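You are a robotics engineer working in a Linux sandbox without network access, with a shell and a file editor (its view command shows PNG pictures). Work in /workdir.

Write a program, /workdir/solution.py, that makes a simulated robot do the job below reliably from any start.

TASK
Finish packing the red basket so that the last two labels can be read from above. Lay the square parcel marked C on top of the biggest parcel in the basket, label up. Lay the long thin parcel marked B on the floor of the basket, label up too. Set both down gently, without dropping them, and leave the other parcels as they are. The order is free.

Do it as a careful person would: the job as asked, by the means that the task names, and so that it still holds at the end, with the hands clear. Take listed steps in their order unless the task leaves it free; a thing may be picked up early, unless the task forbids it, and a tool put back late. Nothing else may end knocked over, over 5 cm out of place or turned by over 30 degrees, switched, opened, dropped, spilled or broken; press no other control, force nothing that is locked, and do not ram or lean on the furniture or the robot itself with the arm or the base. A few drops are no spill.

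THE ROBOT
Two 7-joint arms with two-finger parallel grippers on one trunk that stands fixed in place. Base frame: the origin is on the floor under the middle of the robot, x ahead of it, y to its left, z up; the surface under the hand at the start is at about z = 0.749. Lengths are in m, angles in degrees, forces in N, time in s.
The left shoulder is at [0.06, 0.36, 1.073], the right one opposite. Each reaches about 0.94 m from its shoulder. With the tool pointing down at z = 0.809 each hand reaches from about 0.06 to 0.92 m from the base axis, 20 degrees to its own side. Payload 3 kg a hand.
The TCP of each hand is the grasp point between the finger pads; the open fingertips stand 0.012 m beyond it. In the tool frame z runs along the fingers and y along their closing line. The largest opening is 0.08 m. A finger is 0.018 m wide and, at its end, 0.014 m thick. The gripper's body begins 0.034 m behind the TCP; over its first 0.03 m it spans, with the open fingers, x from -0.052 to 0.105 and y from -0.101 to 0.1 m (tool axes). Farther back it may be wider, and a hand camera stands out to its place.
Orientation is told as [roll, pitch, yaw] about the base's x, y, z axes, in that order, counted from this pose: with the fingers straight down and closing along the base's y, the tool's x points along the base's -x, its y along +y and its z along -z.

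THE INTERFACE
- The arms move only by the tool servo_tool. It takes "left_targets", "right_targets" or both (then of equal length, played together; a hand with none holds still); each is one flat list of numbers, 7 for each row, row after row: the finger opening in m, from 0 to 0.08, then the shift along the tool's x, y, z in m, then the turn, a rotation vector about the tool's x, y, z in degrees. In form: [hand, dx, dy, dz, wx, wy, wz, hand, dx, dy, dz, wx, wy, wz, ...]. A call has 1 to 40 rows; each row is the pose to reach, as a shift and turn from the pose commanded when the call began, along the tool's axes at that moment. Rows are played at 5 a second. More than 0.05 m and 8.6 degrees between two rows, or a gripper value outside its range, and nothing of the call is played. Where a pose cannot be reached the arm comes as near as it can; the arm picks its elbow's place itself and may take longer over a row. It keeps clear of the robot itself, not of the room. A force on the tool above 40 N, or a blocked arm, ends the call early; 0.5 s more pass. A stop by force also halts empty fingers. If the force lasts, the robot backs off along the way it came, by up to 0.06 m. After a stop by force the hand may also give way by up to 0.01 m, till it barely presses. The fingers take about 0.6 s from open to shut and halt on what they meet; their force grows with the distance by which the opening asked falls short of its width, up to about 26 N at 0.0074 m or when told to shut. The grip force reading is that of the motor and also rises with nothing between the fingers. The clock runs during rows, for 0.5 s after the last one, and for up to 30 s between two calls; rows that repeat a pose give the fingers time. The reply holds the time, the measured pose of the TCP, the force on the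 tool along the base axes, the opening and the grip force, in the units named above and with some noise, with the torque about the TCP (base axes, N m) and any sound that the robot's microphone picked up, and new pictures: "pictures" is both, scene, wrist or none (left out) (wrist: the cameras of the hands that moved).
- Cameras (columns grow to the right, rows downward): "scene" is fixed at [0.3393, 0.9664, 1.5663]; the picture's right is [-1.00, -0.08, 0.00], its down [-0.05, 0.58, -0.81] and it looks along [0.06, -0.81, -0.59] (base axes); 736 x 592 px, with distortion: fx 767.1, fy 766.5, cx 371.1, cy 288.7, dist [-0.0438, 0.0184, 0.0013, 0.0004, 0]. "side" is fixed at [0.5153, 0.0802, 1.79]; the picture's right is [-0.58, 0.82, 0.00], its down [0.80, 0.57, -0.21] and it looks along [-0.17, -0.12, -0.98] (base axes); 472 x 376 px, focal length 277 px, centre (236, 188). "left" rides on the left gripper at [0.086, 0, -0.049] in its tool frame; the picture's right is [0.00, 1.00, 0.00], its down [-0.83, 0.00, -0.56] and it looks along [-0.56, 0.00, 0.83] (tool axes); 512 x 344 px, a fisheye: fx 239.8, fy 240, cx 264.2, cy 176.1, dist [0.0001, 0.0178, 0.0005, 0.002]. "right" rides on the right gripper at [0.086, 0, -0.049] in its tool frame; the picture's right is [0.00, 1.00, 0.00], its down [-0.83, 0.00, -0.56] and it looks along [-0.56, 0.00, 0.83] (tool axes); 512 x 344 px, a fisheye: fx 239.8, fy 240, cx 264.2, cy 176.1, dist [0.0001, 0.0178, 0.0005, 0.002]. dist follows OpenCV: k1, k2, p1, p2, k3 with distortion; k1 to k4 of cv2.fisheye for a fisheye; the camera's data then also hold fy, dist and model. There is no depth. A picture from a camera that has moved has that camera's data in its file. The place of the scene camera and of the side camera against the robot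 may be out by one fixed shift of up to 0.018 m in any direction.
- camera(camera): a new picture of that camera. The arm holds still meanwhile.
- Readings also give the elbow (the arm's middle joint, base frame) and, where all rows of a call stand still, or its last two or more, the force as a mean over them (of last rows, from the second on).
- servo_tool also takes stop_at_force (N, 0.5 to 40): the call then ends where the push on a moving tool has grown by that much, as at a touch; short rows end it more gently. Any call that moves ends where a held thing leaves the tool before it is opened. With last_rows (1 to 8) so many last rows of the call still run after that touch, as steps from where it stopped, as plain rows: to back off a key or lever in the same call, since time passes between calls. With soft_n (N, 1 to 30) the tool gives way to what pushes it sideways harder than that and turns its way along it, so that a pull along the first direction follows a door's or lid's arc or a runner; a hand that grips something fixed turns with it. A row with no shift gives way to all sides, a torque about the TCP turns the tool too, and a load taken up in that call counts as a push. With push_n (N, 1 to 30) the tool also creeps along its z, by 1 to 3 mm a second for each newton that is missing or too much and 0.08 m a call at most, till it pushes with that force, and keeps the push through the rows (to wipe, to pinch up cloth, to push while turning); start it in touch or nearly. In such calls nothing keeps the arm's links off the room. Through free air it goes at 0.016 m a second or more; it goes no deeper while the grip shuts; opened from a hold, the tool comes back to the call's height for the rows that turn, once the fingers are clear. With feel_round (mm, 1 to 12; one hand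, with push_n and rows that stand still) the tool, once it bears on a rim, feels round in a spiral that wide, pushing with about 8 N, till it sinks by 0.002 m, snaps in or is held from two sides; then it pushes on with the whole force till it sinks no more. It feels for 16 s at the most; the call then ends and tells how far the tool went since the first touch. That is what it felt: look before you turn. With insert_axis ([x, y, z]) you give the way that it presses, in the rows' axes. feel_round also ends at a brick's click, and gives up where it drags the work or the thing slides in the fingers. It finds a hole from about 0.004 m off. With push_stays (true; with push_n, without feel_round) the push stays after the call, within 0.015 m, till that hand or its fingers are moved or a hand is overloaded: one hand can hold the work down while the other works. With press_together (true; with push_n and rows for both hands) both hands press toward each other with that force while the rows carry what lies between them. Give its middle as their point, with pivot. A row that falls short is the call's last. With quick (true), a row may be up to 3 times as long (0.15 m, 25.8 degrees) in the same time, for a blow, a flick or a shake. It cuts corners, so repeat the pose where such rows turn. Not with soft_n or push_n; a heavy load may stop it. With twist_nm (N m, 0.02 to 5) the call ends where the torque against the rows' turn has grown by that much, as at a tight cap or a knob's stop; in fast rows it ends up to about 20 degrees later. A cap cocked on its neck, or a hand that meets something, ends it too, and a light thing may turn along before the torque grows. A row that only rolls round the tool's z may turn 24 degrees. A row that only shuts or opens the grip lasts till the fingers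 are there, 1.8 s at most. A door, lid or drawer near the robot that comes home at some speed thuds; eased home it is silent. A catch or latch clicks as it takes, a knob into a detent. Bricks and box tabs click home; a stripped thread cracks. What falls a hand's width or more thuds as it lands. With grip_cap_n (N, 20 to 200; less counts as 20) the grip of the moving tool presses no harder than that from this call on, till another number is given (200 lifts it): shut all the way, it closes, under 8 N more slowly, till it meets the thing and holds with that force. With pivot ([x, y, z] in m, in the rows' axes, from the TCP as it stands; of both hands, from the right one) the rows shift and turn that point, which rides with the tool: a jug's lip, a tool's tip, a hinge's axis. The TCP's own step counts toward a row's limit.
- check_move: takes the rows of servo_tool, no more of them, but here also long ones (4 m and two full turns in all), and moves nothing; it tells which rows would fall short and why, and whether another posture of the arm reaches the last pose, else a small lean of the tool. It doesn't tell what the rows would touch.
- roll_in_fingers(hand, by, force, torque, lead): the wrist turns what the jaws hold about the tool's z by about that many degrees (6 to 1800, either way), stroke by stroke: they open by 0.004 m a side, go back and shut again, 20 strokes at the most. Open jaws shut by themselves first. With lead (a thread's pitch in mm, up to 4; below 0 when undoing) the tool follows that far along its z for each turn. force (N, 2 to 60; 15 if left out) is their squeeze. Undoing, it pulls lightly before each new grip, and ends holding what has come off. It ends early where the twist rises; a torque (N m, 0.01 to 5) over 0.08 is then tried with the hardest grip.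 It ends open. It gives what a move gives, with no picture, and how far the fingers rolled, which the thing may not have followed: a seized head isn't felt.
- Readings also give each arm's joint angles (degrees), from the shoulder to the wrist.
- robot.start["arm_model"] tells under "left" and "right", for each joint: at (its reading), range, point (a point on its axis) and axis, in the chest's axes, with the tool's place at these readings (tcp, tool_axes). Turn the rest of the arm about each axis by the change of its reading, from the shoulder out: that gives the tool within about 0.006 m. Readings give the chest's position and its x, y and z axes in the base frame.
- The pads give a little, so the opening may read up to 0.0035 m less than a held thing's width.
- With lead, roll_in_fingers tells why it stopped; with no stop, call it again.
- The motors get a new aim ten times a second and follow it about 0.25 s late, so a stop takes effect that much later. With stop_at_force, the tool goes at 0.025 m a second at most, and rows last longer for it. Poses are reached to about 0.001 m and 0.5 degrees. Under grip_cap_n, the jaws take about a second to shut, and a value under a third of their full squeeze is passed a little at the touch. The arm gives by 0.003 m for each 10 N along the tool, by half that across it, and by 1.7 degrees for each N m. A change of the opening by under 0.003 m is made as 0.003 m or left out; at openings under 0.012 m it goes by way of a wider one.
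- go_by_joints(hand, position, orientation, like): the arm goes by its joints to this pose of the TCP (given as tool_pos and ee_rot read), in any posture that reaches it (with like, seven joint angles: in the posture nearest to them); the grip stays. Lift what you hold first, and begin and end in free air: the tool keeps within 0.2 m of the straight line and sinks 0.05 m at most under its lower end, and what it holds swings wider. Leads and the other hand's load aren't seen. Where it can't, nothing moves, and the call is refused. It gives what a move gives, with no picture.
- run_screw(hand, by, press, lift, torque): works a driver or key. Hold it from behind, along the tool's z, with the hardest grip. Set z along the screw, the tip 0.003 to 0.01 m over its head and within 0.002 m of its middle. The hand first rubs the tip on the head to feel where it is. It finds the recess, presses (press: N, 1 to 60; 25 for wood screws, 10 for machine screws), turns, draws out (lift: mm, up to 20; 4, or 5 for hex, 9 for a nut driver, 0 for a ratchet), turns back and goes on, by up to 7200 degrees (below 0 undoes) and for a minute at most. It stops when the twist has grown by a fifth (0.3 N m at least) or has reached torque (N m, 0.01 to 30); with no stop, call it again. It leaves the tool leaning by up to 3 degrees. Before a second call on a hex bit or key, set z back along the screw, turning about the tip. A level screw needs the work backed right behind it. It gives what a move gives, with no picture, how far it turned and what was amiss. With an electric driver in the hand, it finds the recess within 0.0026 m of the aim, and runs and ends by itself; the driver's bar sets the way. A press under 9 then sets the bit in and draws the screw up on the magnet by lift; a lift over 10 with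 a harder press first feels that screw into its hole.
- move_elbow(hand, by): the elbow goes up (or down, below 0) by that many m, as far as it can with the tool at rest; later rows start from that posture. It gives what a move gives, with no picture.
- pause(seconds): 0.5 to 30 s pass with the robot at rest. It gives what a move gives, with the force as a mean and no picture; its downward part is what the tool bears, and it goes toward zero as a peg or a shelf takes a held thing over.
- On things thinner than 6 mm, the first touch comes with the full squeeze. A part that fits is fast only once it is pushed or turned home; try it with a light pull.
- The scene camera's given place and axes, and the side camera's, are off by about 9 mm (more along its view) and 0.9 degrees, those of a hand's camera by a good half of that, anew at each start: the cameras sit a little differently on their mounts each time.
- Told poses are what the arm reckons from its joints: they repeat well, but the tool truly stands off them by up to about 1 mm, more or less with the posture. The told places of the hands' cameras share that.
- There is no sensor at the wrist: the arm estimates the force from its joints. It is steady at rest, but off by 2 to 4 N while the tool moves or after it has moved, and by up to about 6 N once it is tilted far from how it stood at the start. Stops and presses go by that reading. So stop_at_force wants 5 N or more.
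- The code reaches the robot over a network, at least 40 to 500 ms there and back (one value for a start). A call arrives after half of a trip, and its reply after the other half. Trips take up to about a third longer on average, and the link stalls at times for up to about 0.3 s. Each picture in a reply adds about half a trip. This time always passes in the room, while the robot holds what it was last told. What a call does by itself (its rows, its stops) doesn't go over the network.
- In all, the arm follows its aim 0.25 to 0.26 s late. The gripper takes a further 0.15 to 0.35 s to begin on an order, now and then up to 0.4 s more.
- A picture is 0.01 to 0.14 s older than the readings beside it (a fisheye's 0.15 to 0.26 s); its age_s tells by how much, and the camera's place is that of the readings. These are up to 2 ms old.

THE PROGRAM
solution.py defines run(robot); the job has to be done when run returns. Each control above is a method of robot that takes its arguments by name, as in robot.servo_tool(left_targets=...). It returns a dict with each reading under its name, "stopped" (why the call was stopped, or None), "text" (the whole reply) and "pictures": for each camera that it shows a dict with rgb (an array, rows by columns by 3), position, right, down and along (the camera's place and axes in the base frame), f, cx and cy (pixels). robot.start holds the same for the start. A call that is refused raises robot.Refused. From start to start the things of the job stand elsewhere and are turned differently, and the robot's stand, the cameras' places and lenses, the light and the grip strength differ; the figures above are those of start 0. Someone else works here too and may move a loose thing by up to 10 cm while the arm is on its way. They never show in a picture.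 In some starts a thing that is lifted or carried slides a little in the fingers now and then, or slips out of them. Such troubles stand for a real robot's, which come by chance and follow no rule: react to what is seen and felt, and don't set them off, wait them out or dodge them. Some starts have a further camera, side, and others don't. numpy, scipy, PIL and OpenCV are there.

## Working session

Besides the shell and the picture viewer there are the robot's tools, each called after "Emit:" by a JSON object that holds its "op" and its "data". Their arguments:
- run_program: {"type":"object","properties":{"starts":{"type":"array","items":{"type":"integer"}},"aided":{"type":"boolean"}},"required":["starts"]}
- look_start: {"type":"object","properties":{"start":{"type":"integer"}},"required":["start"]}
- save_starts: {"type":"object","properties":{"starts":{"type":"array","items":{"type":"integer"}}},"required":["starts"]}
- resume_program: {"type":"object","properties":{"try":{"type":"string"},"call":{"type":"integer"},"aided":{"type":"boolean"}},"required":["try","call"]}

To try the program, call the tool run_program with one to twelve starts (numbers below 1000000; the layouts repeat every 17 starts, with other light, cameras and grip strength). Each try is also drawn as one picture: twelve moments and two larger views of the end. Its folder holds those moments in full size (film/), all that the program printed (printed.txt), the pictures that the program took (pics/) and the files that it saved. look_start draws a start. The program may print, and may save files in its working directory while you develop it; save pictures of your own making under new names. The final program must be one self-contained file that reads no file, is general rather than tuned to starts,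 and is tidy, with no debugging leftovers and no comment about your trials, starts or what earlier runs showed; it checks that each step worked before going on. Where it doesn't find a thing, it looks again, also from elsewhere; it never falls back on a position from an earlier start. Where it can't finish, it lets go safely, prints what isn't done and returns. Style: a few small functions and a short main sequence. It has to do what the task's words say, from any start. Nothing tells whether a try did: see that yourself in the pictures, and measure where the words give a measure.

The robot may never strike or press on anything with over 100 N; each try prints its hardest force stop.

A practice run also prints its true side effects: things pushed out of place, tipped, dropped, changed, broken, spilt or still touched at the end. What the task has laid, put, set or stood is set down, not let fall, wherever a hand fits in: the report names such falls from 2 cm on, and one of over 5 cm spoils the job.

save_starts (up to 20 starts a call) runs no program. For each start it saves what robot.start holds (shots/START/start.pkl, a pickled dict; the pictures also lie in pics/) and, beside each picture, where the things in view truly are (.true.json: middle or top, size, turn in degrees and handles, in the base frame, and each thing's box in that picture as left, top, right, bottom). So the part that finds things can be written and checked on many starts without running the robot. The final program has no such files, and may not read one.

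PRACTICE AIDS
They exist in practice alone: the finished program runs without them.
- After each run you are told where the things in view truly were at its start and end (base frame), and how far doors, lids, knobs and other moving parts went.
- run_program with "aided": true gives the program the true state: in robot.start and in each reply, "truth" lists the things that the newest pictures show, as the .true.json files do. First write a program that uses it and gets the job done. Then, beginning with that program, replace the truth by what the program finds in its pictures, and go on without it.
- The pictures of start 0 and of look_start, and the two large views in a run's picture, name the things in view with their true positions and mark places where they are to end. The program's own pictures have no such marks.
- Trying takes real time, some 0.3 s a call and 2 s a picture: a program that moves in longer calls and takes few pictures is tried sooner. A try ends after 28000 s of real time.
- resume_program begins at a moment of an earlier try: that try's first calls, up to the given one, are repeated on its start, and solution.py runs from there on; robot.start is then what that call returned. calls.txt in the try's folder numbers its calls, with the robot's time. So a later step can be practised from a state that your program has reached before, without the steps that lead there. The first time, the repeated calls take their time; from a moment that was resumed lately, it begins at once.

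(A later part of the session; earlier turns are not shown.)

```bash
cd /workdir && for s in 234 251 268 215 241 258; do echo == $s; grep "move\|close_in\|plan_slide" runs/015_start$s/notes.txt | sed 's/stopped in row/r/; s/(.*commanded pose//' | cut -c1-230 | head -14; done; grep "basket" runs/015_start227/notes.txt
```

```text
== 234
plan_slide 5.2s right [0.0, 0.037, 120.0, 50.0, 0.08] 0.0218 [-0.0104, -0.0591, 0.0, 0.0]
close_in 17.8s right [0.0, 0.037, 120.0, 50.0, 0.08] [0.5238, -0.194, 0.7566, -195.7589] [0.5241, -0.1939, 0.7566, -195.4137] 0.0218
  move right 120.5 [0.5241, -0.1939, 0.7846, -75.4137, 50.0] [0.5241, -0.1941, 0.7951, -75.3, 49.7] r 25  now  [-0.9, 0.9, 0.8] 0.0 [10.2, 29.4, -3.7, 127.2, 66.1, 58.1, 27.5]
  move right 124.4 [0.5137, -0.2532, 0.7951, -75.3, 49.7] [0.5081, -0.2356, 0.7795, -75.3, 49.7] None [0.6, 1.2, 0.9] 0.0 [7.2, 30.1, -5.6, 129.4, 64.6, 59.1, 23.0]
plan_slide 3.0s right [0.0, 0.037, 105.0, 50.0, 0.08] 0.0182 [-0.045, -0.0779, 0.0, 0.0]
close_in 17.8s right [0.0, 0.037, 105.0, 50.0, 0.08] [0.5276, -0.1799, 0.757, -196.4082] [0.5279, -0.1798, 0.757, -196.0226] 0.0182
  move right 280.2 [0.5279, -0.1798, 0.785, -91.0226, 50.0] [0.5281, -0.1803, 0.795, -91.3, 50.0] r 25  now  [-0.7, 1.0, 2.1] 0.0 [20.3, 27.5, -10.9, 131.9, 85.6, 53.8, 27.3]
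  move right 282.6 [0.4831, -0.2582, 0.795, -91.3, 50.0] [0.515, -0.1997, 0.791, -90.9, 50.1] r 9 (right hand): the force on the tool passed its limit at 40 N (the readings are from after the [-0.9, 0.9, 0.7] 0.0013 [18.9, 26.8, -
plan_slide 1.9s right [-0.0366, 0.037, 105.0, 50.0, 0.08] 0.0122 [-0.0156, -0.0886, 0.0, 0.0]
close_in 15.7s right [-0.0366, 0.037, 105.0, 50.0, 0.08] [0.5278, -0.1651, 0.7562, -196.1985] [0.5284, -0.1653, 0.7562, -196.1929] 0.0122
  move right 434.4 [0.5635, -0.1755, 0.7842, -91.1929, 50.0] [0.5638, -0.1748, 0.795, -91.6, 49.8] r 23  now  [-0.3, 0.9, 1.4] 0.0 [27.3, 31.9, -18.5, 125.6, 86.6, 57.5, 30.5]
  move right 439.9 [0.5482, -0.2634, 0.795, -91.6, 49.8] [0.551, -0.2274, 0.771, -91.2, 50.3] None [0.4, 7.6, 15.0] 0.0 [22.5, 34.4, -19.8, 126.9, 85.3, 61.0, 24.5]
  move right 445.6 [0.551, -0.2274, 0.94, -91.2, 50.3] [0.5497, -0.2294, 0.9354, -91.3, 50.0] None [-0.8, 0.1, 1.6] 0.0 [25.0, 9.4, -23.8, 134.2, 67.6, 60.6, 44.3]
plan_slide 1.9s None
== 251
plan_slide 7.7s right [0.0, 0.037, 120.0, 50.0, 0.08] 0.0212 [-0.0104, -0.0591, 0.0, 0.0]
close_in 17.7s right [0.0, 0.037, 120.0, 50.0, 0.08] [0.5235, -0.1937, 0.7536, -195.3486] [0.5245, -0.1937, 0.7536, -196.1798] 0.0212
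  move right 129.1 [0.5245, -0.1937, 0.7816, -76.1798, 50.0] [0.5247, -0.1934, 0.7931, -76.0, 50.3] r 25  now  [0.0, -0.2, 0.0] 0.0 [9.3, 29.8, -3.0, 127.1, 66.8, 57.9, 27.2]
  move right 133.2 [0.5143, -0.2525, 0.7931, -76.0, 50.3] [0.5095, -0.2334, 0.7765, -76.1, 50.3] None [-0.8, -1.0, 1.4] 0.0 [6.5, 30.7, -4.7, 129.1, 65.5, 59.0, 22.8]
plan_slide 2.7s right [0.0, 0.037, 105.0, 50.0, 0.08] 0.0161 [-0.045, -0.0779, 0.0, 0.0]
close_in 17.9s right [0.0, 0.037, 105.0, 50.0, 0.08] [0.5276, -0.1765, 0.7535, -195.8213] [0.529, -0.1767, 0.7535, -195.9198] 0.0161
  move right 299.3 [0.529, -0.1767, 0.7815, -90.9198, 50.0] [0.5292, -0.1767, 0.7931, -91.2, 50.2] r 21  now  [-1.1, -0.1, 2.6] 0.0 [20.1, 28.0, -10.4, 131.4, 86.0, 53.6, 27.2]
  move right 305.2 [0.4842, -0.2546, 0.7931, -91.2, 50.2] [0.4872, -0.2206, 0.7693, -90.6, 50.3] None [5.9, 2.8, 11.8] 0.0 [16.8, 28.0, -11.7, 137.7, 87.2, 55.1, 18.3]
plan_slide 1.2s right [-0.0366, 0.037, 105.0, 50.0, 0.08] 0.0072 [-0.09, 0.0, 0.0, 0.0]
close_in 15.7s right [-0.0366, 0.037, 105.0, 50.0, 0.08] [0.5286, -0.1593, 0.754, -196.4842] [0.5298, -0.1596, 0.754, -196.8265] 0.0072
  move right 468.1 [0.5648, -0.1702, 0.782, -91.8265, 50.0] [0.5653, -0.1697, 0.793, -91.5, 50.1] r 23  now  [0.7, 1.1, 1.0] 0.0 [26.4, 32.2, -17.0, 125.2, 87.2, 56.8, 30.2]
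plan_slide 1.1s right [-0.0366, 0.037, 105.0, 50.0, 0.08] 0.009 [-0.06, 0.0, 0.0, 0.0]
close_in 16.8s right [-0.0366, 0.037, 105.0, 50.0, 0.08] [0.5017, -0.1588, 0.7536, -196.1019] [0.5026, -0.1592, 0.7536, -197.0086] 0.009
  move right 637.2 [0.5376, -0.1699, 0.7816, -92.0086, 50.0] [0.5382, -0.1697, 0.793, -91.9, 50.1] r 21  now  [1.2, 0.4, 2.0] 0.0 [33.4, 30.7, -23.3, 130.0, 90.8, 58.8, 28.0]
== 268
plan_slide 4.4s right [0.0, 0.037, 120.0, 50.0, 0.08] 0.0218 [-0.0104, -0.0591, 0.0, 0.0]
close_in 19.0s right [0.0, 0.037, 120.0, 50.0, 0.08] [0.5236, -0.1941, 0.7455, -195.8416] [0.524, -0.1946, 0.7455, -196.2119] 0.0218
  move right 119.9 [0.524, -0.1946, 0.7735, -76.2119, 50.0] [0.5243, -0.1947, 0.7848, -76.3, 50.3] r 22  now  [1.7, -1.0, 0.7] 0.0 [10.7, 30.9, -4.4, 126.9, 68.7, 57.9, 25.7]
  move right 123.9 [0.5139, -0.2538, 0.7848, -76.3, 50.3] [0.5095, -0.2342, 0.7683, -76.2, 50.1] None [-1.6, -1.5, -0.8] 0.0 [7.9, 32.1, -6.2, 128.4, 66.6, 59.2, 21.9]
plan_slide 1.3s right [0.0, 0.037, 105.0, 50.0, 0.08] 0.0184 [-0.045, -0.0779, 0.0, 0.0]
close_in 17.6s right [0.0, 0.037, 105.0, 50.0, 0.08] [0.5271, -0.1804, 0.7452, -196.2837] [0.5275, -0.1813, 0.7452, -196.0285] 0.0184
  move right 279.4 [0.5275, -0.1813, 0.7732, -91.0285, 50.0] [0.5278, -0.1817, 0.7848, -90.8, 50.0] r 22  now  [0.3, 0.2, -0.1] 0.0 [20.8, 29.2, -11.5, 131.4, 86.9, 54.0, 25.6]
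  move right 285.2 [0.4828, -0.2596, 0.7848, -90.8, 50.0] [0.4857, -0.2252, 0.7605, -90.4, 50.3] None [4.7, 1.7, 8.8] 0.0 [17.2, 29.6, -12.8, 137.0, 87.0, 56.1, 17.4]
plan_slide 1.1s right [-0.0366, 0.037, 105.0, 50.0, 0.08] 0.0081 [-0.09, 0.0, 0.0, 0.0]
close_in 15.9s right [-0.0366, 0.037, 105.0, 50.0, 0.08] [0.5283, -0.1624, 0.7452, -195.5201] [0.5285, -0.1632, 0.7452, -196.6578] 0.0081
  move right 439.2 [0.5636, -0.1737, 0.7732, -91.6578, 50.0] [0.5641, -0.1733, 0.7848, -91.8, 50.0] r 24  now  [-0.7, -2.6, -0.4] 0.0 [27.0, 33.5, -18.0, 124.9, 88.0, 57.6, 29.5]
plan_slide 1.4s right [0.0, 0.037, 105.0, 50.0, 0.08] 0.0062 [-0.04, 0.0, 0.0, 0.0]
close_in 16.2s right [0.0, 0.037, 105.0, 50.0, 0.08] [0.4994, -0.1624, 0.7452, -195.5995] [0.4991, -0.1633, 0.7452, -196.4094] 0.0062
  move right 596.0 [0.4991, -0.1633, 0.7732, -91.4094, 50.0] [0.4994, -0.1632, 0.7847, -91.8, 49.8] r 22  now  [-0.3, -0.1, 0.1] 0.0 [36.7, 28.7, -24.0, 135.7, 94.2, 57.7, 24.4]
== 215
close_in 16.3s right [0.035, 0.018, 0.0, 0.0, 0.049] [0.3867, -0.0456, 0.752, 121.6824] [0.3861, -0.0452, 0.752, 117.8379] 0.0588
  move right 215.5 [0.6199, 0.1622, 0.7661, 174.6875, 0.0] [0.6206, 0.1624, 0.7742, 174.8, 0.1] r 28  now  [0.4, -1.9, 0.6] 0.0288 [45.6, 63.3, -4.1, 63.1, 4.8, 53.5, -133.9]
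plan_slide 2.5s left [0.0, 0.045, 15.0, 40.0, 0.08] 0.0187 [0.04, 0.0, 0.0, 0.0]
close_in 11.5s left [0.0, 0.045, 15.0, 40.0, 0.08] [0.2871, 0.4298, 0.752, -55.5154] [0.2889, 0.4297, 0.752, -55.4423] 0.0187
  move left 283.4 [0.2889, 0.4297, 0.788, -40.4423, 40.0] [0.2893, 0.4298, 0.7993, -40.5, 39.7] r 22  now l [1.7, 1.0, 2.4] 0.0 [11.4, 7.0, -14.1, 163.1, -34.7, 46.6, -11.3]
close_in 11.6s left [0.0, 0.018, 0.0, 30.0, 0.08] [0.3246, 0.431, 0.752, -55.5196] [0.3261, 0.4308, 0.752, -54.837] 0.0135
  move left 368.2 [0.7219, 0.2846, 0.829, -175.0, 30.0] [0.7221, 0.2845, 0.8391, -175.0, 30.1] r 27  now l [-1.1, 0.6, -1.0] 0.0733 [11.9, 35.0, -10.1, 117.0, -37.4, -1.7, -132.2]
== 241
plan_slide 4.3s right [-0.0366, 0.037, 30.0, 0.0, 0.08] 0.0156 [-0.03, -0.052, 0.0, 0.0]
close_in 16.1s right [-0.0366, 0.037, 30.0, 0.0, 0.08] [0.5032, -0.156, 0.744, 39.7268] [0.5035, -0.1546, 0.744, 38.7106] 0.0156
  move right 127.3 [0.4749, -0.1774, 0.772, 68.7106, 0.0] [0.4748, -0.1771, 0.7811, 68.6, -0.1] r 26  now  [0.3, -1.8, 4.9] 0.0 [35.8, 21.2, -9.5, 144.4, 13.9, 15.2, -55.1]
close_in 15.7s right [0.035, 0.018, 0.0, -10.0, 0.049] [0.4739, -0.2086, 0.7443, 39.005] [0.4749, -0.2074, 0.7443, 38.6559] 0.0186
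  move right 224.8 [0.5903, 0.0264, 0.757, 170.625, -10.0] [0.5906, 0.0266, 0.7667, 170.8, -9.6] r 26  now  [0.5, -1.7, 1.8] 0.0288 [34.2, 47.2, 0.8, 93.5, 8.2, 46.7, -142.0]
close_in 12.5s left [0.0, 0.018, 0.0, 10.0, 0.08] [0.3579, 0.4695, 0.7446, 2.9142] [0.3595, 0.4691, 0.7446, 4.3534] 0.0418
  move left 311.9 [0.7106, 0.1339, 0.8216, -2.5, 10.0] [0.711, 0.1335, 0.8303, -2.5, 10.3] r 28  now l [0.6, -1.1, 1.3] 0.0736 [20.1, 47.2, -2.0, 81.8, 4.8, 60.9, 13.4]
== 258
plan_slide 5.9s right [-0.0366, 0.037, 30.0, 0.0, 0.08] 0.0161 [-0.03, -0.052, 0.0, 0.0]
close_in 17.6s right [-0.0366, 0.037, 30.0, 0.0, 0.08] [0.5033, -0.1559, 0.7541, 39.5095] [0.5035, -0.1555, 0.7541, 38.3049] 0.0161
  move right 139.8 [0.4748, -0.1782, 0.7821, 68.3049, 0.0] [0.4748, -0.1778, 0.7902, 68.3, 0.2] r 25  now  [1.0, -1.3, 0.8] 0.0 [36.5, 19.6, -10.5, 144.8, 12.0, 16.4, -53.2]
close_in 18.4s right [0.035, 0.018, 0.0, -10.0, 0.049] [0.4745, -0.2072, 0.7541, 37.7988] [0.4748, -0.2065, 0.7541, 38.37] 0.0171
  move right 244.4 [0.5903, 0.0252, 0.7675, 171.25, -10.0] [0.5914, 0.0251, 0.7762, 171.4, -9.7] r 27  now  [-0.1, -0.3, 1.0] 0.029 [33.8, 46.0, 1.0, 94.0, 8.2, 47.4, -142.8]
close_in 13.5s left [0.0, 0.018, 0.0, 10.0, 0.08] [0.3586, 0.4679, 0.7542, 3.2295] [0.3601, 0.4685, 0.7542, 4.2217] 0.042
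  move left 339.0 [0.7109, 0.1333, 0.8312, -2.1875, 10.0] [0.7115, 0.1327, 0.8396, -2.0, 10.1] r 30  now l [0.0, -0.5, -1.6] 0.0735 [18.8, 46.3, -0.3, 82.1, 3.7, 61.3, 14.5]
locate 0.5s the basket 16 0.75 [0.7771, 0.0626, 0.7462, -87.4249] [0.5106] False
locate 0.9s the basket 2 0.75 [0.7783, 0.0627, 0.7468, -87.3558] [0.762] False
locate 0.2s the basket 2 0.7468 [0.7772, 0.0712, 0.7468, -87.9291] [0.2745] False
locate 1.5s the basket 2 0.75 [0.7782, 0.0629, 0.7467, -87.3329] [0.7595] False
locate 0.1s the basket 2 0.7467 [0.7302, 0.099, 0.7467, 3.3616] [0.215] False
locate 1.2s the basket 2 0.75 [0.7782, 0.0628, 0.7468, -87.3403] [0.7608] False
locate 0.3s the basket 2 0.7468 None
locate 0.2s the basket 2 0.75 [0.7782, 0.063, 0.747, -87.3467] [0.7593] False
```

View /workdir/runs/015_start251/film.png

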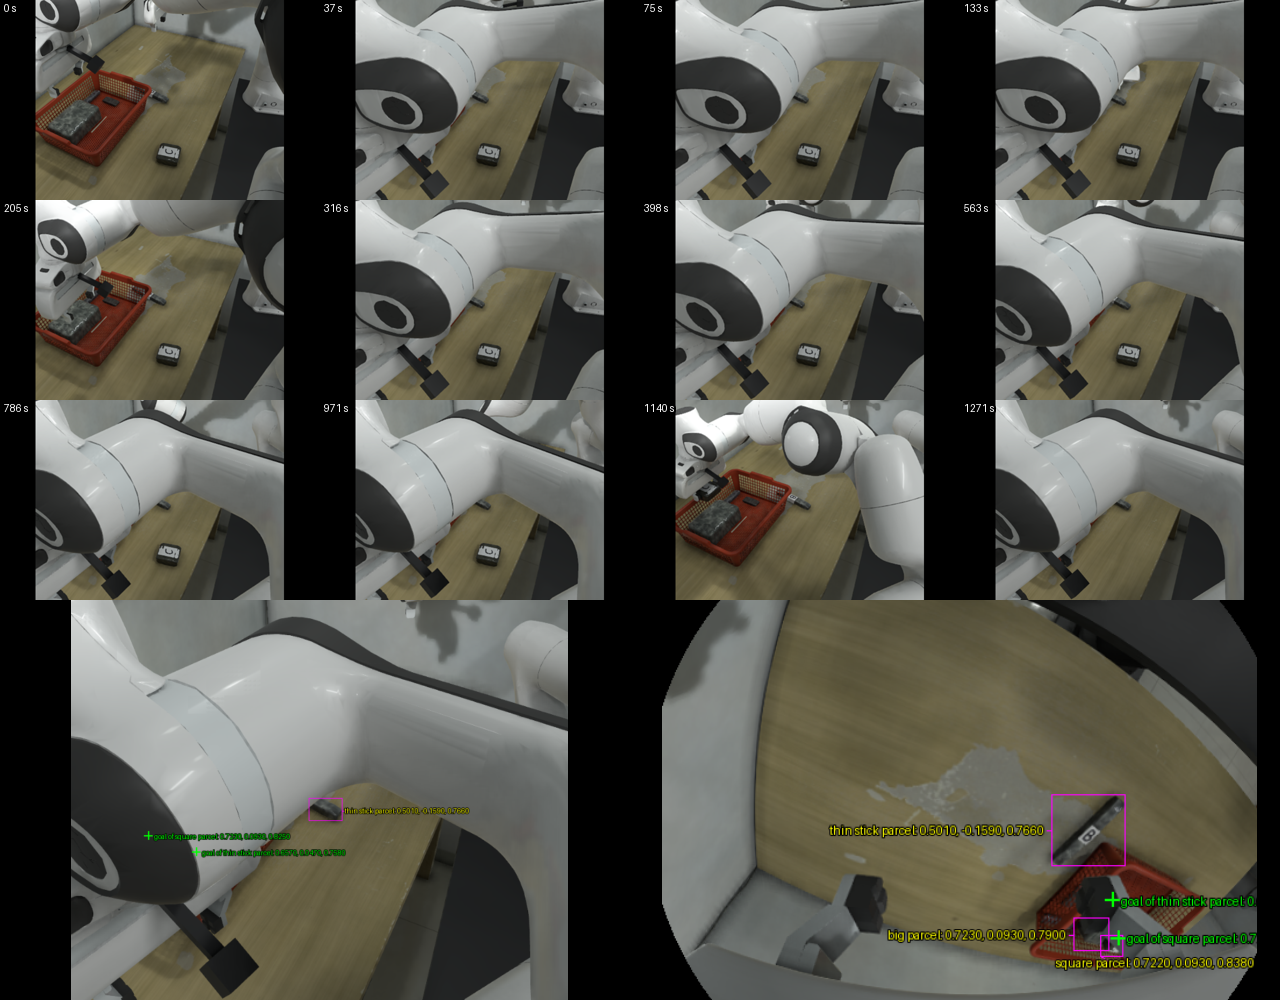

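```bash
cd /workdir/dev && wc -l final.py && sed -n 1,360p final.py
```

```text
686 final.py
"""Pack the red basket: parcel B on its floor and parcel C on the biggest parcel, both label up.

A thing's pose is [x, y, z of its underside, yaw] and a tool's pose is [x, y, z, yaw, lean], in m and degrees.
"""
import functools
import itertools
from collections import namedtuple

import cv2
import numpy as np
from scipy import ndimage, optimize
from scipy.spatial.transform import Rotation

Edge = namedtuple("Edge", "points normals heights layer")
Thing = namedtuple("Thing", "name size edges letter holds", defaults=(None, None))
Box = namedtuple("Box", "pose size")
Scene = namedtuple("Scene", "basket big clutter parcels")
Grasp = namedtuple("Grasp", "along height turn lean opening")
Way = namedtuple("Way", "arm grasp pose spare cost")


class Trouble(Exception):
    """A step did not work."""


# The things and the robot

def outline(length, width, corner, heights, layer, handle=(0, 0)):
    """The edge of a rounded rectangle, with handles (width, depth) at its ends. The layer rises outward over it."""
    angles = np.radians(np.arange(4)[:, None] * 90 + np.linspace(0, 90, 7))
    normals = np.dstack([np.cos(angles), np.sin(angles), 0 * angles])
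    centres = np.sign(normals[:, 3:4]) * (length / 2 - corner, width / 2 - corner, 0)
    nodes = np.dstack([centres + corner * normals, normals]).reshape(-1, 6)
    way = np.linalg.norm((nodes - np.roll(nodes, 1, 0))[:, :3], axis=1).cumsum()
    marks = np.linspace(0, way[-1], 160, endpoint=False)
    spots = np.transpose([np.interp(marks, way, column, period=way[-1]) for column in nodes.T])
    spots[:, 0] += handle[1] * spots[:, 3] * (abs(spots[:, 1]) < handle[0] / 2)
    return Edge(spots[:, :3], spots[:, 3:], heights, layer)


def glyph(down, right):
    """A letter at one cell per mm, from the line of its stroke (mm from its middle)."""
    stroke = np.int32((np.c_[right, down] + (11, 16)) * 10)
    ink = cv2.polylines(np.zeros((320, 220), np.float32), [stroke], False, 1, 25)
    return cv2.GaussianBlur(cv2.resize(ink, (22, 32), interpolation=cv2.INTER_AREA), (0, 0), 1.2)


BASKET = Thing("the basket", (0.396, 0.314, 0.12),
               [outline(0.388, 0.311, 0.035, (0.106, 0.108), "green", handle=(0.112, 0.009))])
BIG = Thing("the biggest parcel", (0.19, 0.126, 0.064), [outline(0.181, 0.118, 0.02, (0.045, 0.05), "red")])
STICK = Thing("parcel B", (0.183, 0.029, 0.024),
              [outline(0.181, 0.028, 0.006, (0.005, 0.018), "warm"),
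               outline(0.039, 0.028, 0.001, (0.024, 0.024), "ink")],
              glyph([-12, 12, 12.5, 10, 6, 2, 0, 0, -1, -3, -7, -11, -12.5, -12],
                    [-7, -7, 1, 6, 7.5, 6, 1, -7, 0, 4, 5, 3, -2, -7]),
              holds=(0.035, 0.02, 0.05))
SQUARE = Thing("parcel C", (0.077, 0.073, 0.032),
               [outline(0.076, 0.072, 0.012, (0.007, 0.024), "light"),
                outline(0.068, 0.040, 0.001, (0.032, 0.032), "ink")],
               glyph([-12, -12, -8, 1, 9, 13, 9], [9, 1, -6, -9, -6, 0, 8]),
               holds=(0, 0.018, -0.018))
PARCELS = (STICK, SQUARE)
FLOOR = 0.004  # thickness of the basket's floor
WORKSPACE = Box(np.array([0.6, 0, 0.75, 0]), (1.0, 1.6))
CARRY = 0.19  # height of the TCP over the table that takes a parcel over the rim
RELEASE = 0.007  # by how much the fingers open to let go
MARGIN = 0.004  # least room that a planned pose leaves
TRIES = 6  # for each parcel

DOWN = np.diag([-1.0, 1.0, -1.0])
CAMERA = np.array([0.086, 0, -0.049])
PADS = np.array([[0.0028, -0.0429, 0.0009], [0.0028, 0.0433, 0.0009]])
GRIP_LEANS = (0, 10, 20, -10, 30)
PRESS_LEANS = (0, 20, 40, 50)
# Poses of the left hand, mirrored for the right one.
PARK = (0.38, 0.44, 1.12, -20, 5)
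LOOKOUTS = [(0.42, 0.38, 1.02, -20, 35), (0.40, 0.10, 1.02, -30, 25), (0.48, 0.20, 1.03, -30, -10),
            (0.56, 0.12, 1.02, -170, 50), (0.52, 0.20, 1.04, -180, 0), (0.56, 0.30, 1.03, -90, 10),
            (0.54, 0.24, 1.06, 0, 5), PARK]


# Geometry

def turned(points, yaw):
    c, s = np.cos(np.radians(yaw)), np.sin(np.radians(yaw))
    x, y, z = np.moveaxis(np.asarray(points, float), -1, 0)
    return np.stack(np.broadcast_arrays(c * x - s * y, s * x + c * y, z), -1)


def placed(points, pose):
    return turned(points, pose[..., 3]) + pose[..., :3]


def plane(length, width, cell, height):
    """A level grid of points round the origin."""
    x, y = (np.arange((cell - size) / 2, size / 2, cell) for size in (length, width))
    return np.dstack(np.meshgrid(x, y, height, indexing="ij"))


def gap(points, box):
    """The distance of points from a box that reaches down to the ground; negative inside it."""
    over = turned(points - box.pose[:3], -box.pose[3])
    over[..., :2] = abs(over[..., :2])
    over -= np.multiply(box.size, (0.5, 0.5, 1))
    return np.linalg.norm(np.maximum(over, 0), axis=-1) + np.minimum(over.max(-1), 0)


def tool_axes(yaw, lean):
    return Rotation.from_euler("ZY", [yaw, lean], degrees=True).as_matrix() @ DOWN


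def tool_pose(pose, grasp, above=0):
    return np.r_[placed([grasp.along, 0, grasp.height + above], pose), pose[3] + grasp.turn, grasp.lean]


# Cameras

class Camera:
    """The camera of a fisheye picture, corrected by its mount (a shift and a turn in its own axes)."""

    def __init__(self, picture, mount):
        told = np.array([picture["right"], picture["down"], picture["along"]])
        self.eye = picture["position"] + mount[:3] @ told
        self.axes = Rotation.from_rotvec(mount[3:]).as_matrix().T @ told
        self.focal, self.centre = np.array([[picture["f"], picture["fy"]], [picture["cx"], picture["cy"]]])
        self.lens = [*picture["dist"][::-1], 1]

    def pixels(self, points):
        seen = (points - self.eye) @ self.axes.T
        radius = np.linalg.norm(seen[..., :2], axis=-1, keepdims=True) + 1e-9
        angle = np.arctan2(radius, seen[..., 2:])
        return seen[..., :2] / radius * angle * np.polyval(self.lens, angle ** 2) * self.focal + self.centre

    def rays(self, pixels):
        flat = (pixels - self.centre) / self.focal
        angle = radius = np.linalg.norm(flat, axis=-1, keepdims=True) + 1e-9
        for _ in range(5):
            angle = radius / np.polyval(self.lens, angle ** 2)
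        return np.hstack([flat / radius * np.sin(angle), np.cos(angle)]) @ self.axes


class View(Camera):
    """A picture as logarithmic colour layers that can be read at points of the room."""

    def __init__(self, picture, mount):
        super().__init__(picture, mount)
        rgb = cv2.GaussianBlur(np.float32(picture["rgb"]), (0, 0), 0.7) + 8
        rows, columns = np.indices(rgb.shape[:2])
        rgb[np.hypot(columns - picture["cx"], rows - picture["cy"]) > 1.09 * picture["f"]] = np.nan
        r, g, b = cv2.split(np.log(rgb))
        self.layers = {"red": r - g, "green": g - r, "warm": 3 * (r - b), "light": 2 * r - b, "ink": -b}

    def sample(self, layer, points):
        return cv2.remap(self.layers[layer], np.float32(self.pixels(points)), None, cv2.INTER_LINEAR,
                         borderValue=np.nan)


def pad_pixel(pictures, expected):
    """The middle of an open finger's pad: the patch near the expected pixel that is dark in every picture."""
    brightest = np.max([cv2.GaussianBlur(np.float32(p["rgb"].max(2)), (0, 0), 1) for p in pictures], 0)
    smooth = cv2.GaussianBlur(brightest, (0, 0), 6)
    near = np.linalg.norm(np.dstack(np.indices(smooth.shape)[::-1]) - expected, axis=2) < 50
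    seed = ndimage.minimum_position(smooth, near)
    dark = brightest < (smooth[seed] + np.median(brightest[near])) / 2
    patches = ndimage.label(ndimage.binary_opening(dark, iterations=5))[0]
    return ndimage.center_of_mass(patches == patches[seed])[::-1]


def shared_spots(pictures):
    """For each two pictures, the pairs of pixels at which they show the same spot of the room."""
    sift, features = cv2.SIFT_create(contrastThreshold=0.01, enable_precise_upscale=True), []
    for picture in pictures:
        keys, codes = sift.detectAndCompute(cv2.normalize(picture["rgb"], None, 0, 255, cv2.NORM_MINMAX), None)
        features.append((keys, np.sqrt(codes / codes.sum(1, keepdims=True))))
    for (i, (keys_i, codes_i)), (j, (keys_j, codes_j)) in itertools.combinations(enumerate(features), 2):
        pairs = np.reshape([(keys_i[best.queryIdx].pt, keys_j[best.trainIdx].pt)
                            for best, second in cv2.BFMatcher().knnMatch(codes_i, codes_j, k=2)
                            if best.distance < 0.85 * second.distance], (-1, 2, 2))
        yield i, j, pairs[np.linalg.norm(pairs[:, 0] - pairs[:, 1], axis=1) > 3]


def calibrate(pictures, pads):
    """The mount with which rays to the same spot meet, and the pads of the last picture lie where they show."""
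    shared = list(shared_spots(pictures))
    seen = [pad_pixel(pictures, pixel) for pixel in Camera(pictures[-1], np.zeros(6)).pixels(pads)]

    def misses(mount):
        cameras = [Camera(picture, mount) for picture in pictures]
        parts = [(cameras[-1].pixels(pads) - seen).mean(0) * (0.2, 0.08)] * 16
        for i, j, pairs in shared:
            a, b, base = cameras[i].rays(pairs[:, 0]), cameras[j].rays(pairs[:, 1]), cameras[j].eye - cameras[i].eye
            spread = np.linalg.norm(np.hstack([np.cross(a, base), np.cross(b, base)]), axis=1)
            parts.append(cameras[i].focal[0] * np.cross(a, b) @ base / spread)
        return np.concatenate(parts)

    mount = np.zeros(6)
    for scale in (3, 1, 0.5):
        mount = optimize.least_squares(misses, mount, loss="arctan", f_scale=scale, x_scale=0.01).x
    return mount


# Finding things

def blend(views, values, points):
    """The mean of what the views show at these points; nearer views count more, and unseen points are 0."""
    weights = np.array([np.linalg.norm(points - view.eye, axis=-1) ** -4 for view in views]) * np.isfinite(values)
    return (np.nan_to_num(values) * weights).sum(0) / (weights.sum(0) + 5)


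def contrast(views, edge, pose, band):
    """How clearly, up to 1, the views show this edge of a thing at this pose."""
    points, normals, steps = placed(edge.points, pose), turned(edge.normals, pose[3]), []
    for view in views:
        averted = ((points - view.eye) * normals).sum(1) / (view.eye[2] - pose[2])
        seen = points + np.outer(np.interp(averted, (-0.05, 0.05), edge.heights), (0, 0, 1))
        outside, inside = view.sample(edge.layer, np.array([seen + band * normals, seen - band * normals]))
        steps.append(np.tanh((outside - inside) / 0.4))
    return blend(views, steps, points).mean()


def legibility(views, parcel, pose, slack=2):
    """How well, up to 1, a parcel's letter can be read on its top within slack mm of this pose."""
    points = placed(plane(*np.add(parcel.letter.shape, 2 * slack) / 1000, 0.001, parcel.size[2]), pose)
    tops = [view.sample("ink", points) for view in views]
    dulled = [np.maximum(top, np.median(top)) for top in tops if np.isfinite(top).all()]
    return max((cv2.matchTemplate(top, np.rot90(parcel.letter, turns), cv2.TM_CCOEFF_NORMED).max()
                for top in dulled for turns in (0, 2)), default=0)


def shows(views, thing, pose):
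    """Whether the views show a thing at this pose. A lettered parcel is told by its label."""
    edge = contrast(views, thing.edges[-1], pose, 0.003)
    return edge > 0.2 if thing.letter is None else edge + 2 * legibility(views, thing, pose) > 2


def candidates(views, thing, area):
    """The poses in a level area at which a thing's edges show best, the likeliest first."""
    cell, yaws = 0.0025 + thing.size[1] / 60, range(-90, 90, 4)
    grid, half = plane(*area.size, cell, 0) + area.pose[:3], int(0.75 * thing.size[0] / cell)
    scores = np.ones((len(yaws), *grid.shape[:2]), np.float32)
    for edge in thing.edges:
        tops = [view.sample(edge.layer, grid + (0, 0, np.mean(edge.heights))) for view in views]
        slopes = np.gradient([cv2.GaussianBlur(top, (0, 0), 0.8) for top in tops], axis=(1, 2))
        field = np.float32([blend(views, slope, grid) for slope in slopes / np.hypot(np.hypot(*slopes), 0.08)])
        for score, yaw in zip(scores, yaws):
            kernel = np.zeros((2 * half + 1, 2 * half + 1, 3), np.float32)
            cells = np.rint(turned(edge.points, yaw).T[:2] / cell).astype(int) + half
            np.add.at(kernel, tuple(cells), turned(edge.normals, yaw))
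            score *= np.hypot(sum(cv2.filter2D(field[axis], -1, kernel[..., axis]) for axis in (0, 1)), 50)
    best = scores.max(0)
    peaks = best == ndimage.maximum_filter(best, 7)
    return np.c_[grid[peaks], np.take(yaws, scores.argmax(0)[peaks])][np.argsort(-best[peaks])[:40]]


def refine(views, thing, pose, free_height=False):
    """The nearby pose at which a thing's edges and letter show best."""
    scale = 0.002 + thing.size[1] / 25
    steps = np.diag([scale, scale, scale, 3])[[True, True, free_height, True]]

    def misfit(change, band):
        moved = pose + change @ steps
        letter = 0 if thing.letter is None else legibility(views, thing, moved, 2 if band > 0.002 else 0)
        return -letter - sum(contrast(views, edge, moved, band) for edge in thing.edges)

    for band in (scale, 0.003, 0.001):
        simplex = np.eye(len(steps) + 1, len(steps), -1) * band / scale
        options = {"initial_simplex": simplex, "xatol": 0.02, "fatol": 0.001}
        pose = pose + optimize.minimize(misfit, simplex[0], band, "Nelder-Mead", options=options).x @ steps
    return pose


def locate(views, thing, area, free_height=False):
    """The box of a thing in a level area, or None if the views don't show it there."""
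    poses = candidates(views, thing, area)
    best = poses[0] if thing.letter is None else max(poses, key=lambda pose: legibility(views, thing, pose, 5))
    pose = refine(views, thing, best, free_height)
    return Box(pose, thing.size) if shows(views, thing, pose) else None


def level_in(basket, height):
    """The level area that covers the basket at this height over its floor."""
    return Box(basket.pose + (0, 0, FLOOR + height, 0), (0.5, 0.5))


def find_parcel(views, overhead, parcel, basket):
    """The box of a parcel whose label shows in the basket or on the table, or None."""
    for height in (0, BIG.size[2], 0.022, 0.043, 0.09):
        box = locate(overhead, parcel, level_in(basket, height))
        if box and gap(box.pose[:3], basket) < 0.01:
            if abs(refine(overhead, parcel, box.pose, True)[2] - box.pose[2]) < 0.015:
                return box
    return locate(views + overhead, parcel, Box(np.r_[WORKSPACE.pose[:2], basket.pose[2:]], WORKSPACE.size))


def find_clutter(overhead, basket, known):
    """Boxes round all that covers the basket's red floor, apart from the known boxes."""
    points = placed(plane(0.33, 0.25, 0.001, 0.018), basket.pose)
    red = blend(overhead, [view.sample("red", points) for view in overhead], points)
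    covered = (red < 0.6 * np.percentile(red, 70)) & np.all([gap(points, box) > 0.005 for box in known], 0)
    patches, count = ndimage.label(ndimage.binary_opening(covered, iterations=7))
    rectangles = [cv2.minAreaRect(np.float32(points[patches == i + 1][:, :2])) for i in range(count)]
    return [Box(np.r_[middle, basket.pose[2], yaw], (*size, 0.028)) for middle, size, yaw in rectangles]


# Planning

def wires(x, y, z, step):
    """Points along the edges of a block."""
    ticks = [np.linspace(low, high, int((high - low) / step) + 2) for low, high in (x, y, z)]
    points = np.array(list(itertools.product(*ticks)))
    return points[((points == points[0]) | (points == points[-1])).sum(1) >= 2]


@functools.cache
def hand_points(grasp):
    """Points round the fingers, the palm, the camera and the wrist, in the frame of the grasped parcel."""
    tip, root = grasp.opening / 2 + 0.015, grasp.opening / 2 + 0.026
    palm = wires((-0.019, 0.019), (-0.102, 0.102), (-0.11, -0.034), 0.012)
    palm[:, 0] *= np.interp(palm[:, 2], (-0.1, -0.034), (1.5, 1))
    points = np.vstack([wires((-0.01, 0.01), (-tip, tip), (-0.01, 0.012), 0.1),
                        wires((-0.01, 0.01), (-root, root), (-0.034, -0.025), 0.1), palm,
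                        wires((-0.052, -0.028), (-0.021, 0.021), (-0.09, -0.046), 0.03),
                        wires((0.075, 0.112), (-0.014, 0.014), (-0.078, -0.04), 0.03),
                        wires((-0.044, 0.044), (-0.044, 0.09), (-0.16, -0.11), 0.03)])
    return points @ tool_axes(grasp.turn, grasp.lean).T + (grasp.along, 0, grasp.height)


def parcel_points(parcel):
    length, width, height = parcel.size
    return wires((-length / 2, length / 2), (-width / 2, width / 2), (0, height), 0.012)


def leeway(arm, grasp, points, poses, basket, boxes):
    """The least distance left to the basket's flared walls, to the boxes and to the limits of the arm."""
    points = placed(points, poses[..., None, :])
    x, y, z = np.moveaxis(turned(points - basket.pose[:3], -basket.pose[3]), -1, 0)
    within = np.minimum(0.163 - abs(x), 0.123 - abs(y)) + 0.175 * np.minimum(z, basket.size[2])
    room = np.min([np.maximum(gap(points, basket), within), *(gap(points, box) for box in boxes)], axis=(0, -1))
    return np.minimum(room, arm.reach(placed([grasp.along, 0, 0], poses), poses[..., 3] + grasp.turn, grasp.lean))


def obstacles(scene, parcel):
    return [scene.big, *scene.clutter, *(box for name, box in scene.parcels.items() if name != parcel.name)]


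def approaches(arms, grasps, parcel, pose, scene):
    """The ways to bring a hand to a parcel at this pose with room to spare, the most promising first."""
    ways, poses = [], pose + np.outer(range(-2, 3), (0, 0, 0, 180))
    for arm, grasp in itertools.product(arms, grasps):
        spares = leeway(arm, grasp, hand_points(grasp), poses, scene.basket, obstacles(scene, parcel))
        oddness = abs(grasp.along - grasps[0].along) / 0.015 + abs(grasp.lean) / 12
        strain = max(0, -arm.sign * pose[1]) / 0.05 + abs(poses[:, 3] + grasp.turn + 60 * arm.sign) / 200
        costs = oddness + strain + arm.failed_leans.count(grasp.lean) ** 2 / 2 - np.minimum(spares, 0.015) / 0.0025
        ways += [Way(arm, grasp, *rest) for rest in zip(poses, spares, costs)]
    return sorted((way for way in ways if way.spare > MARGIN), key=lambda way: way.cost)


def grips(arms, parcel, pose, scene):
    """The ways to grip a parcel at this pose; none if it would catch under the basket's rim when lifted."""
    gaps = gap(placed(parcel_points(parcel), pose), scene.basket)
```

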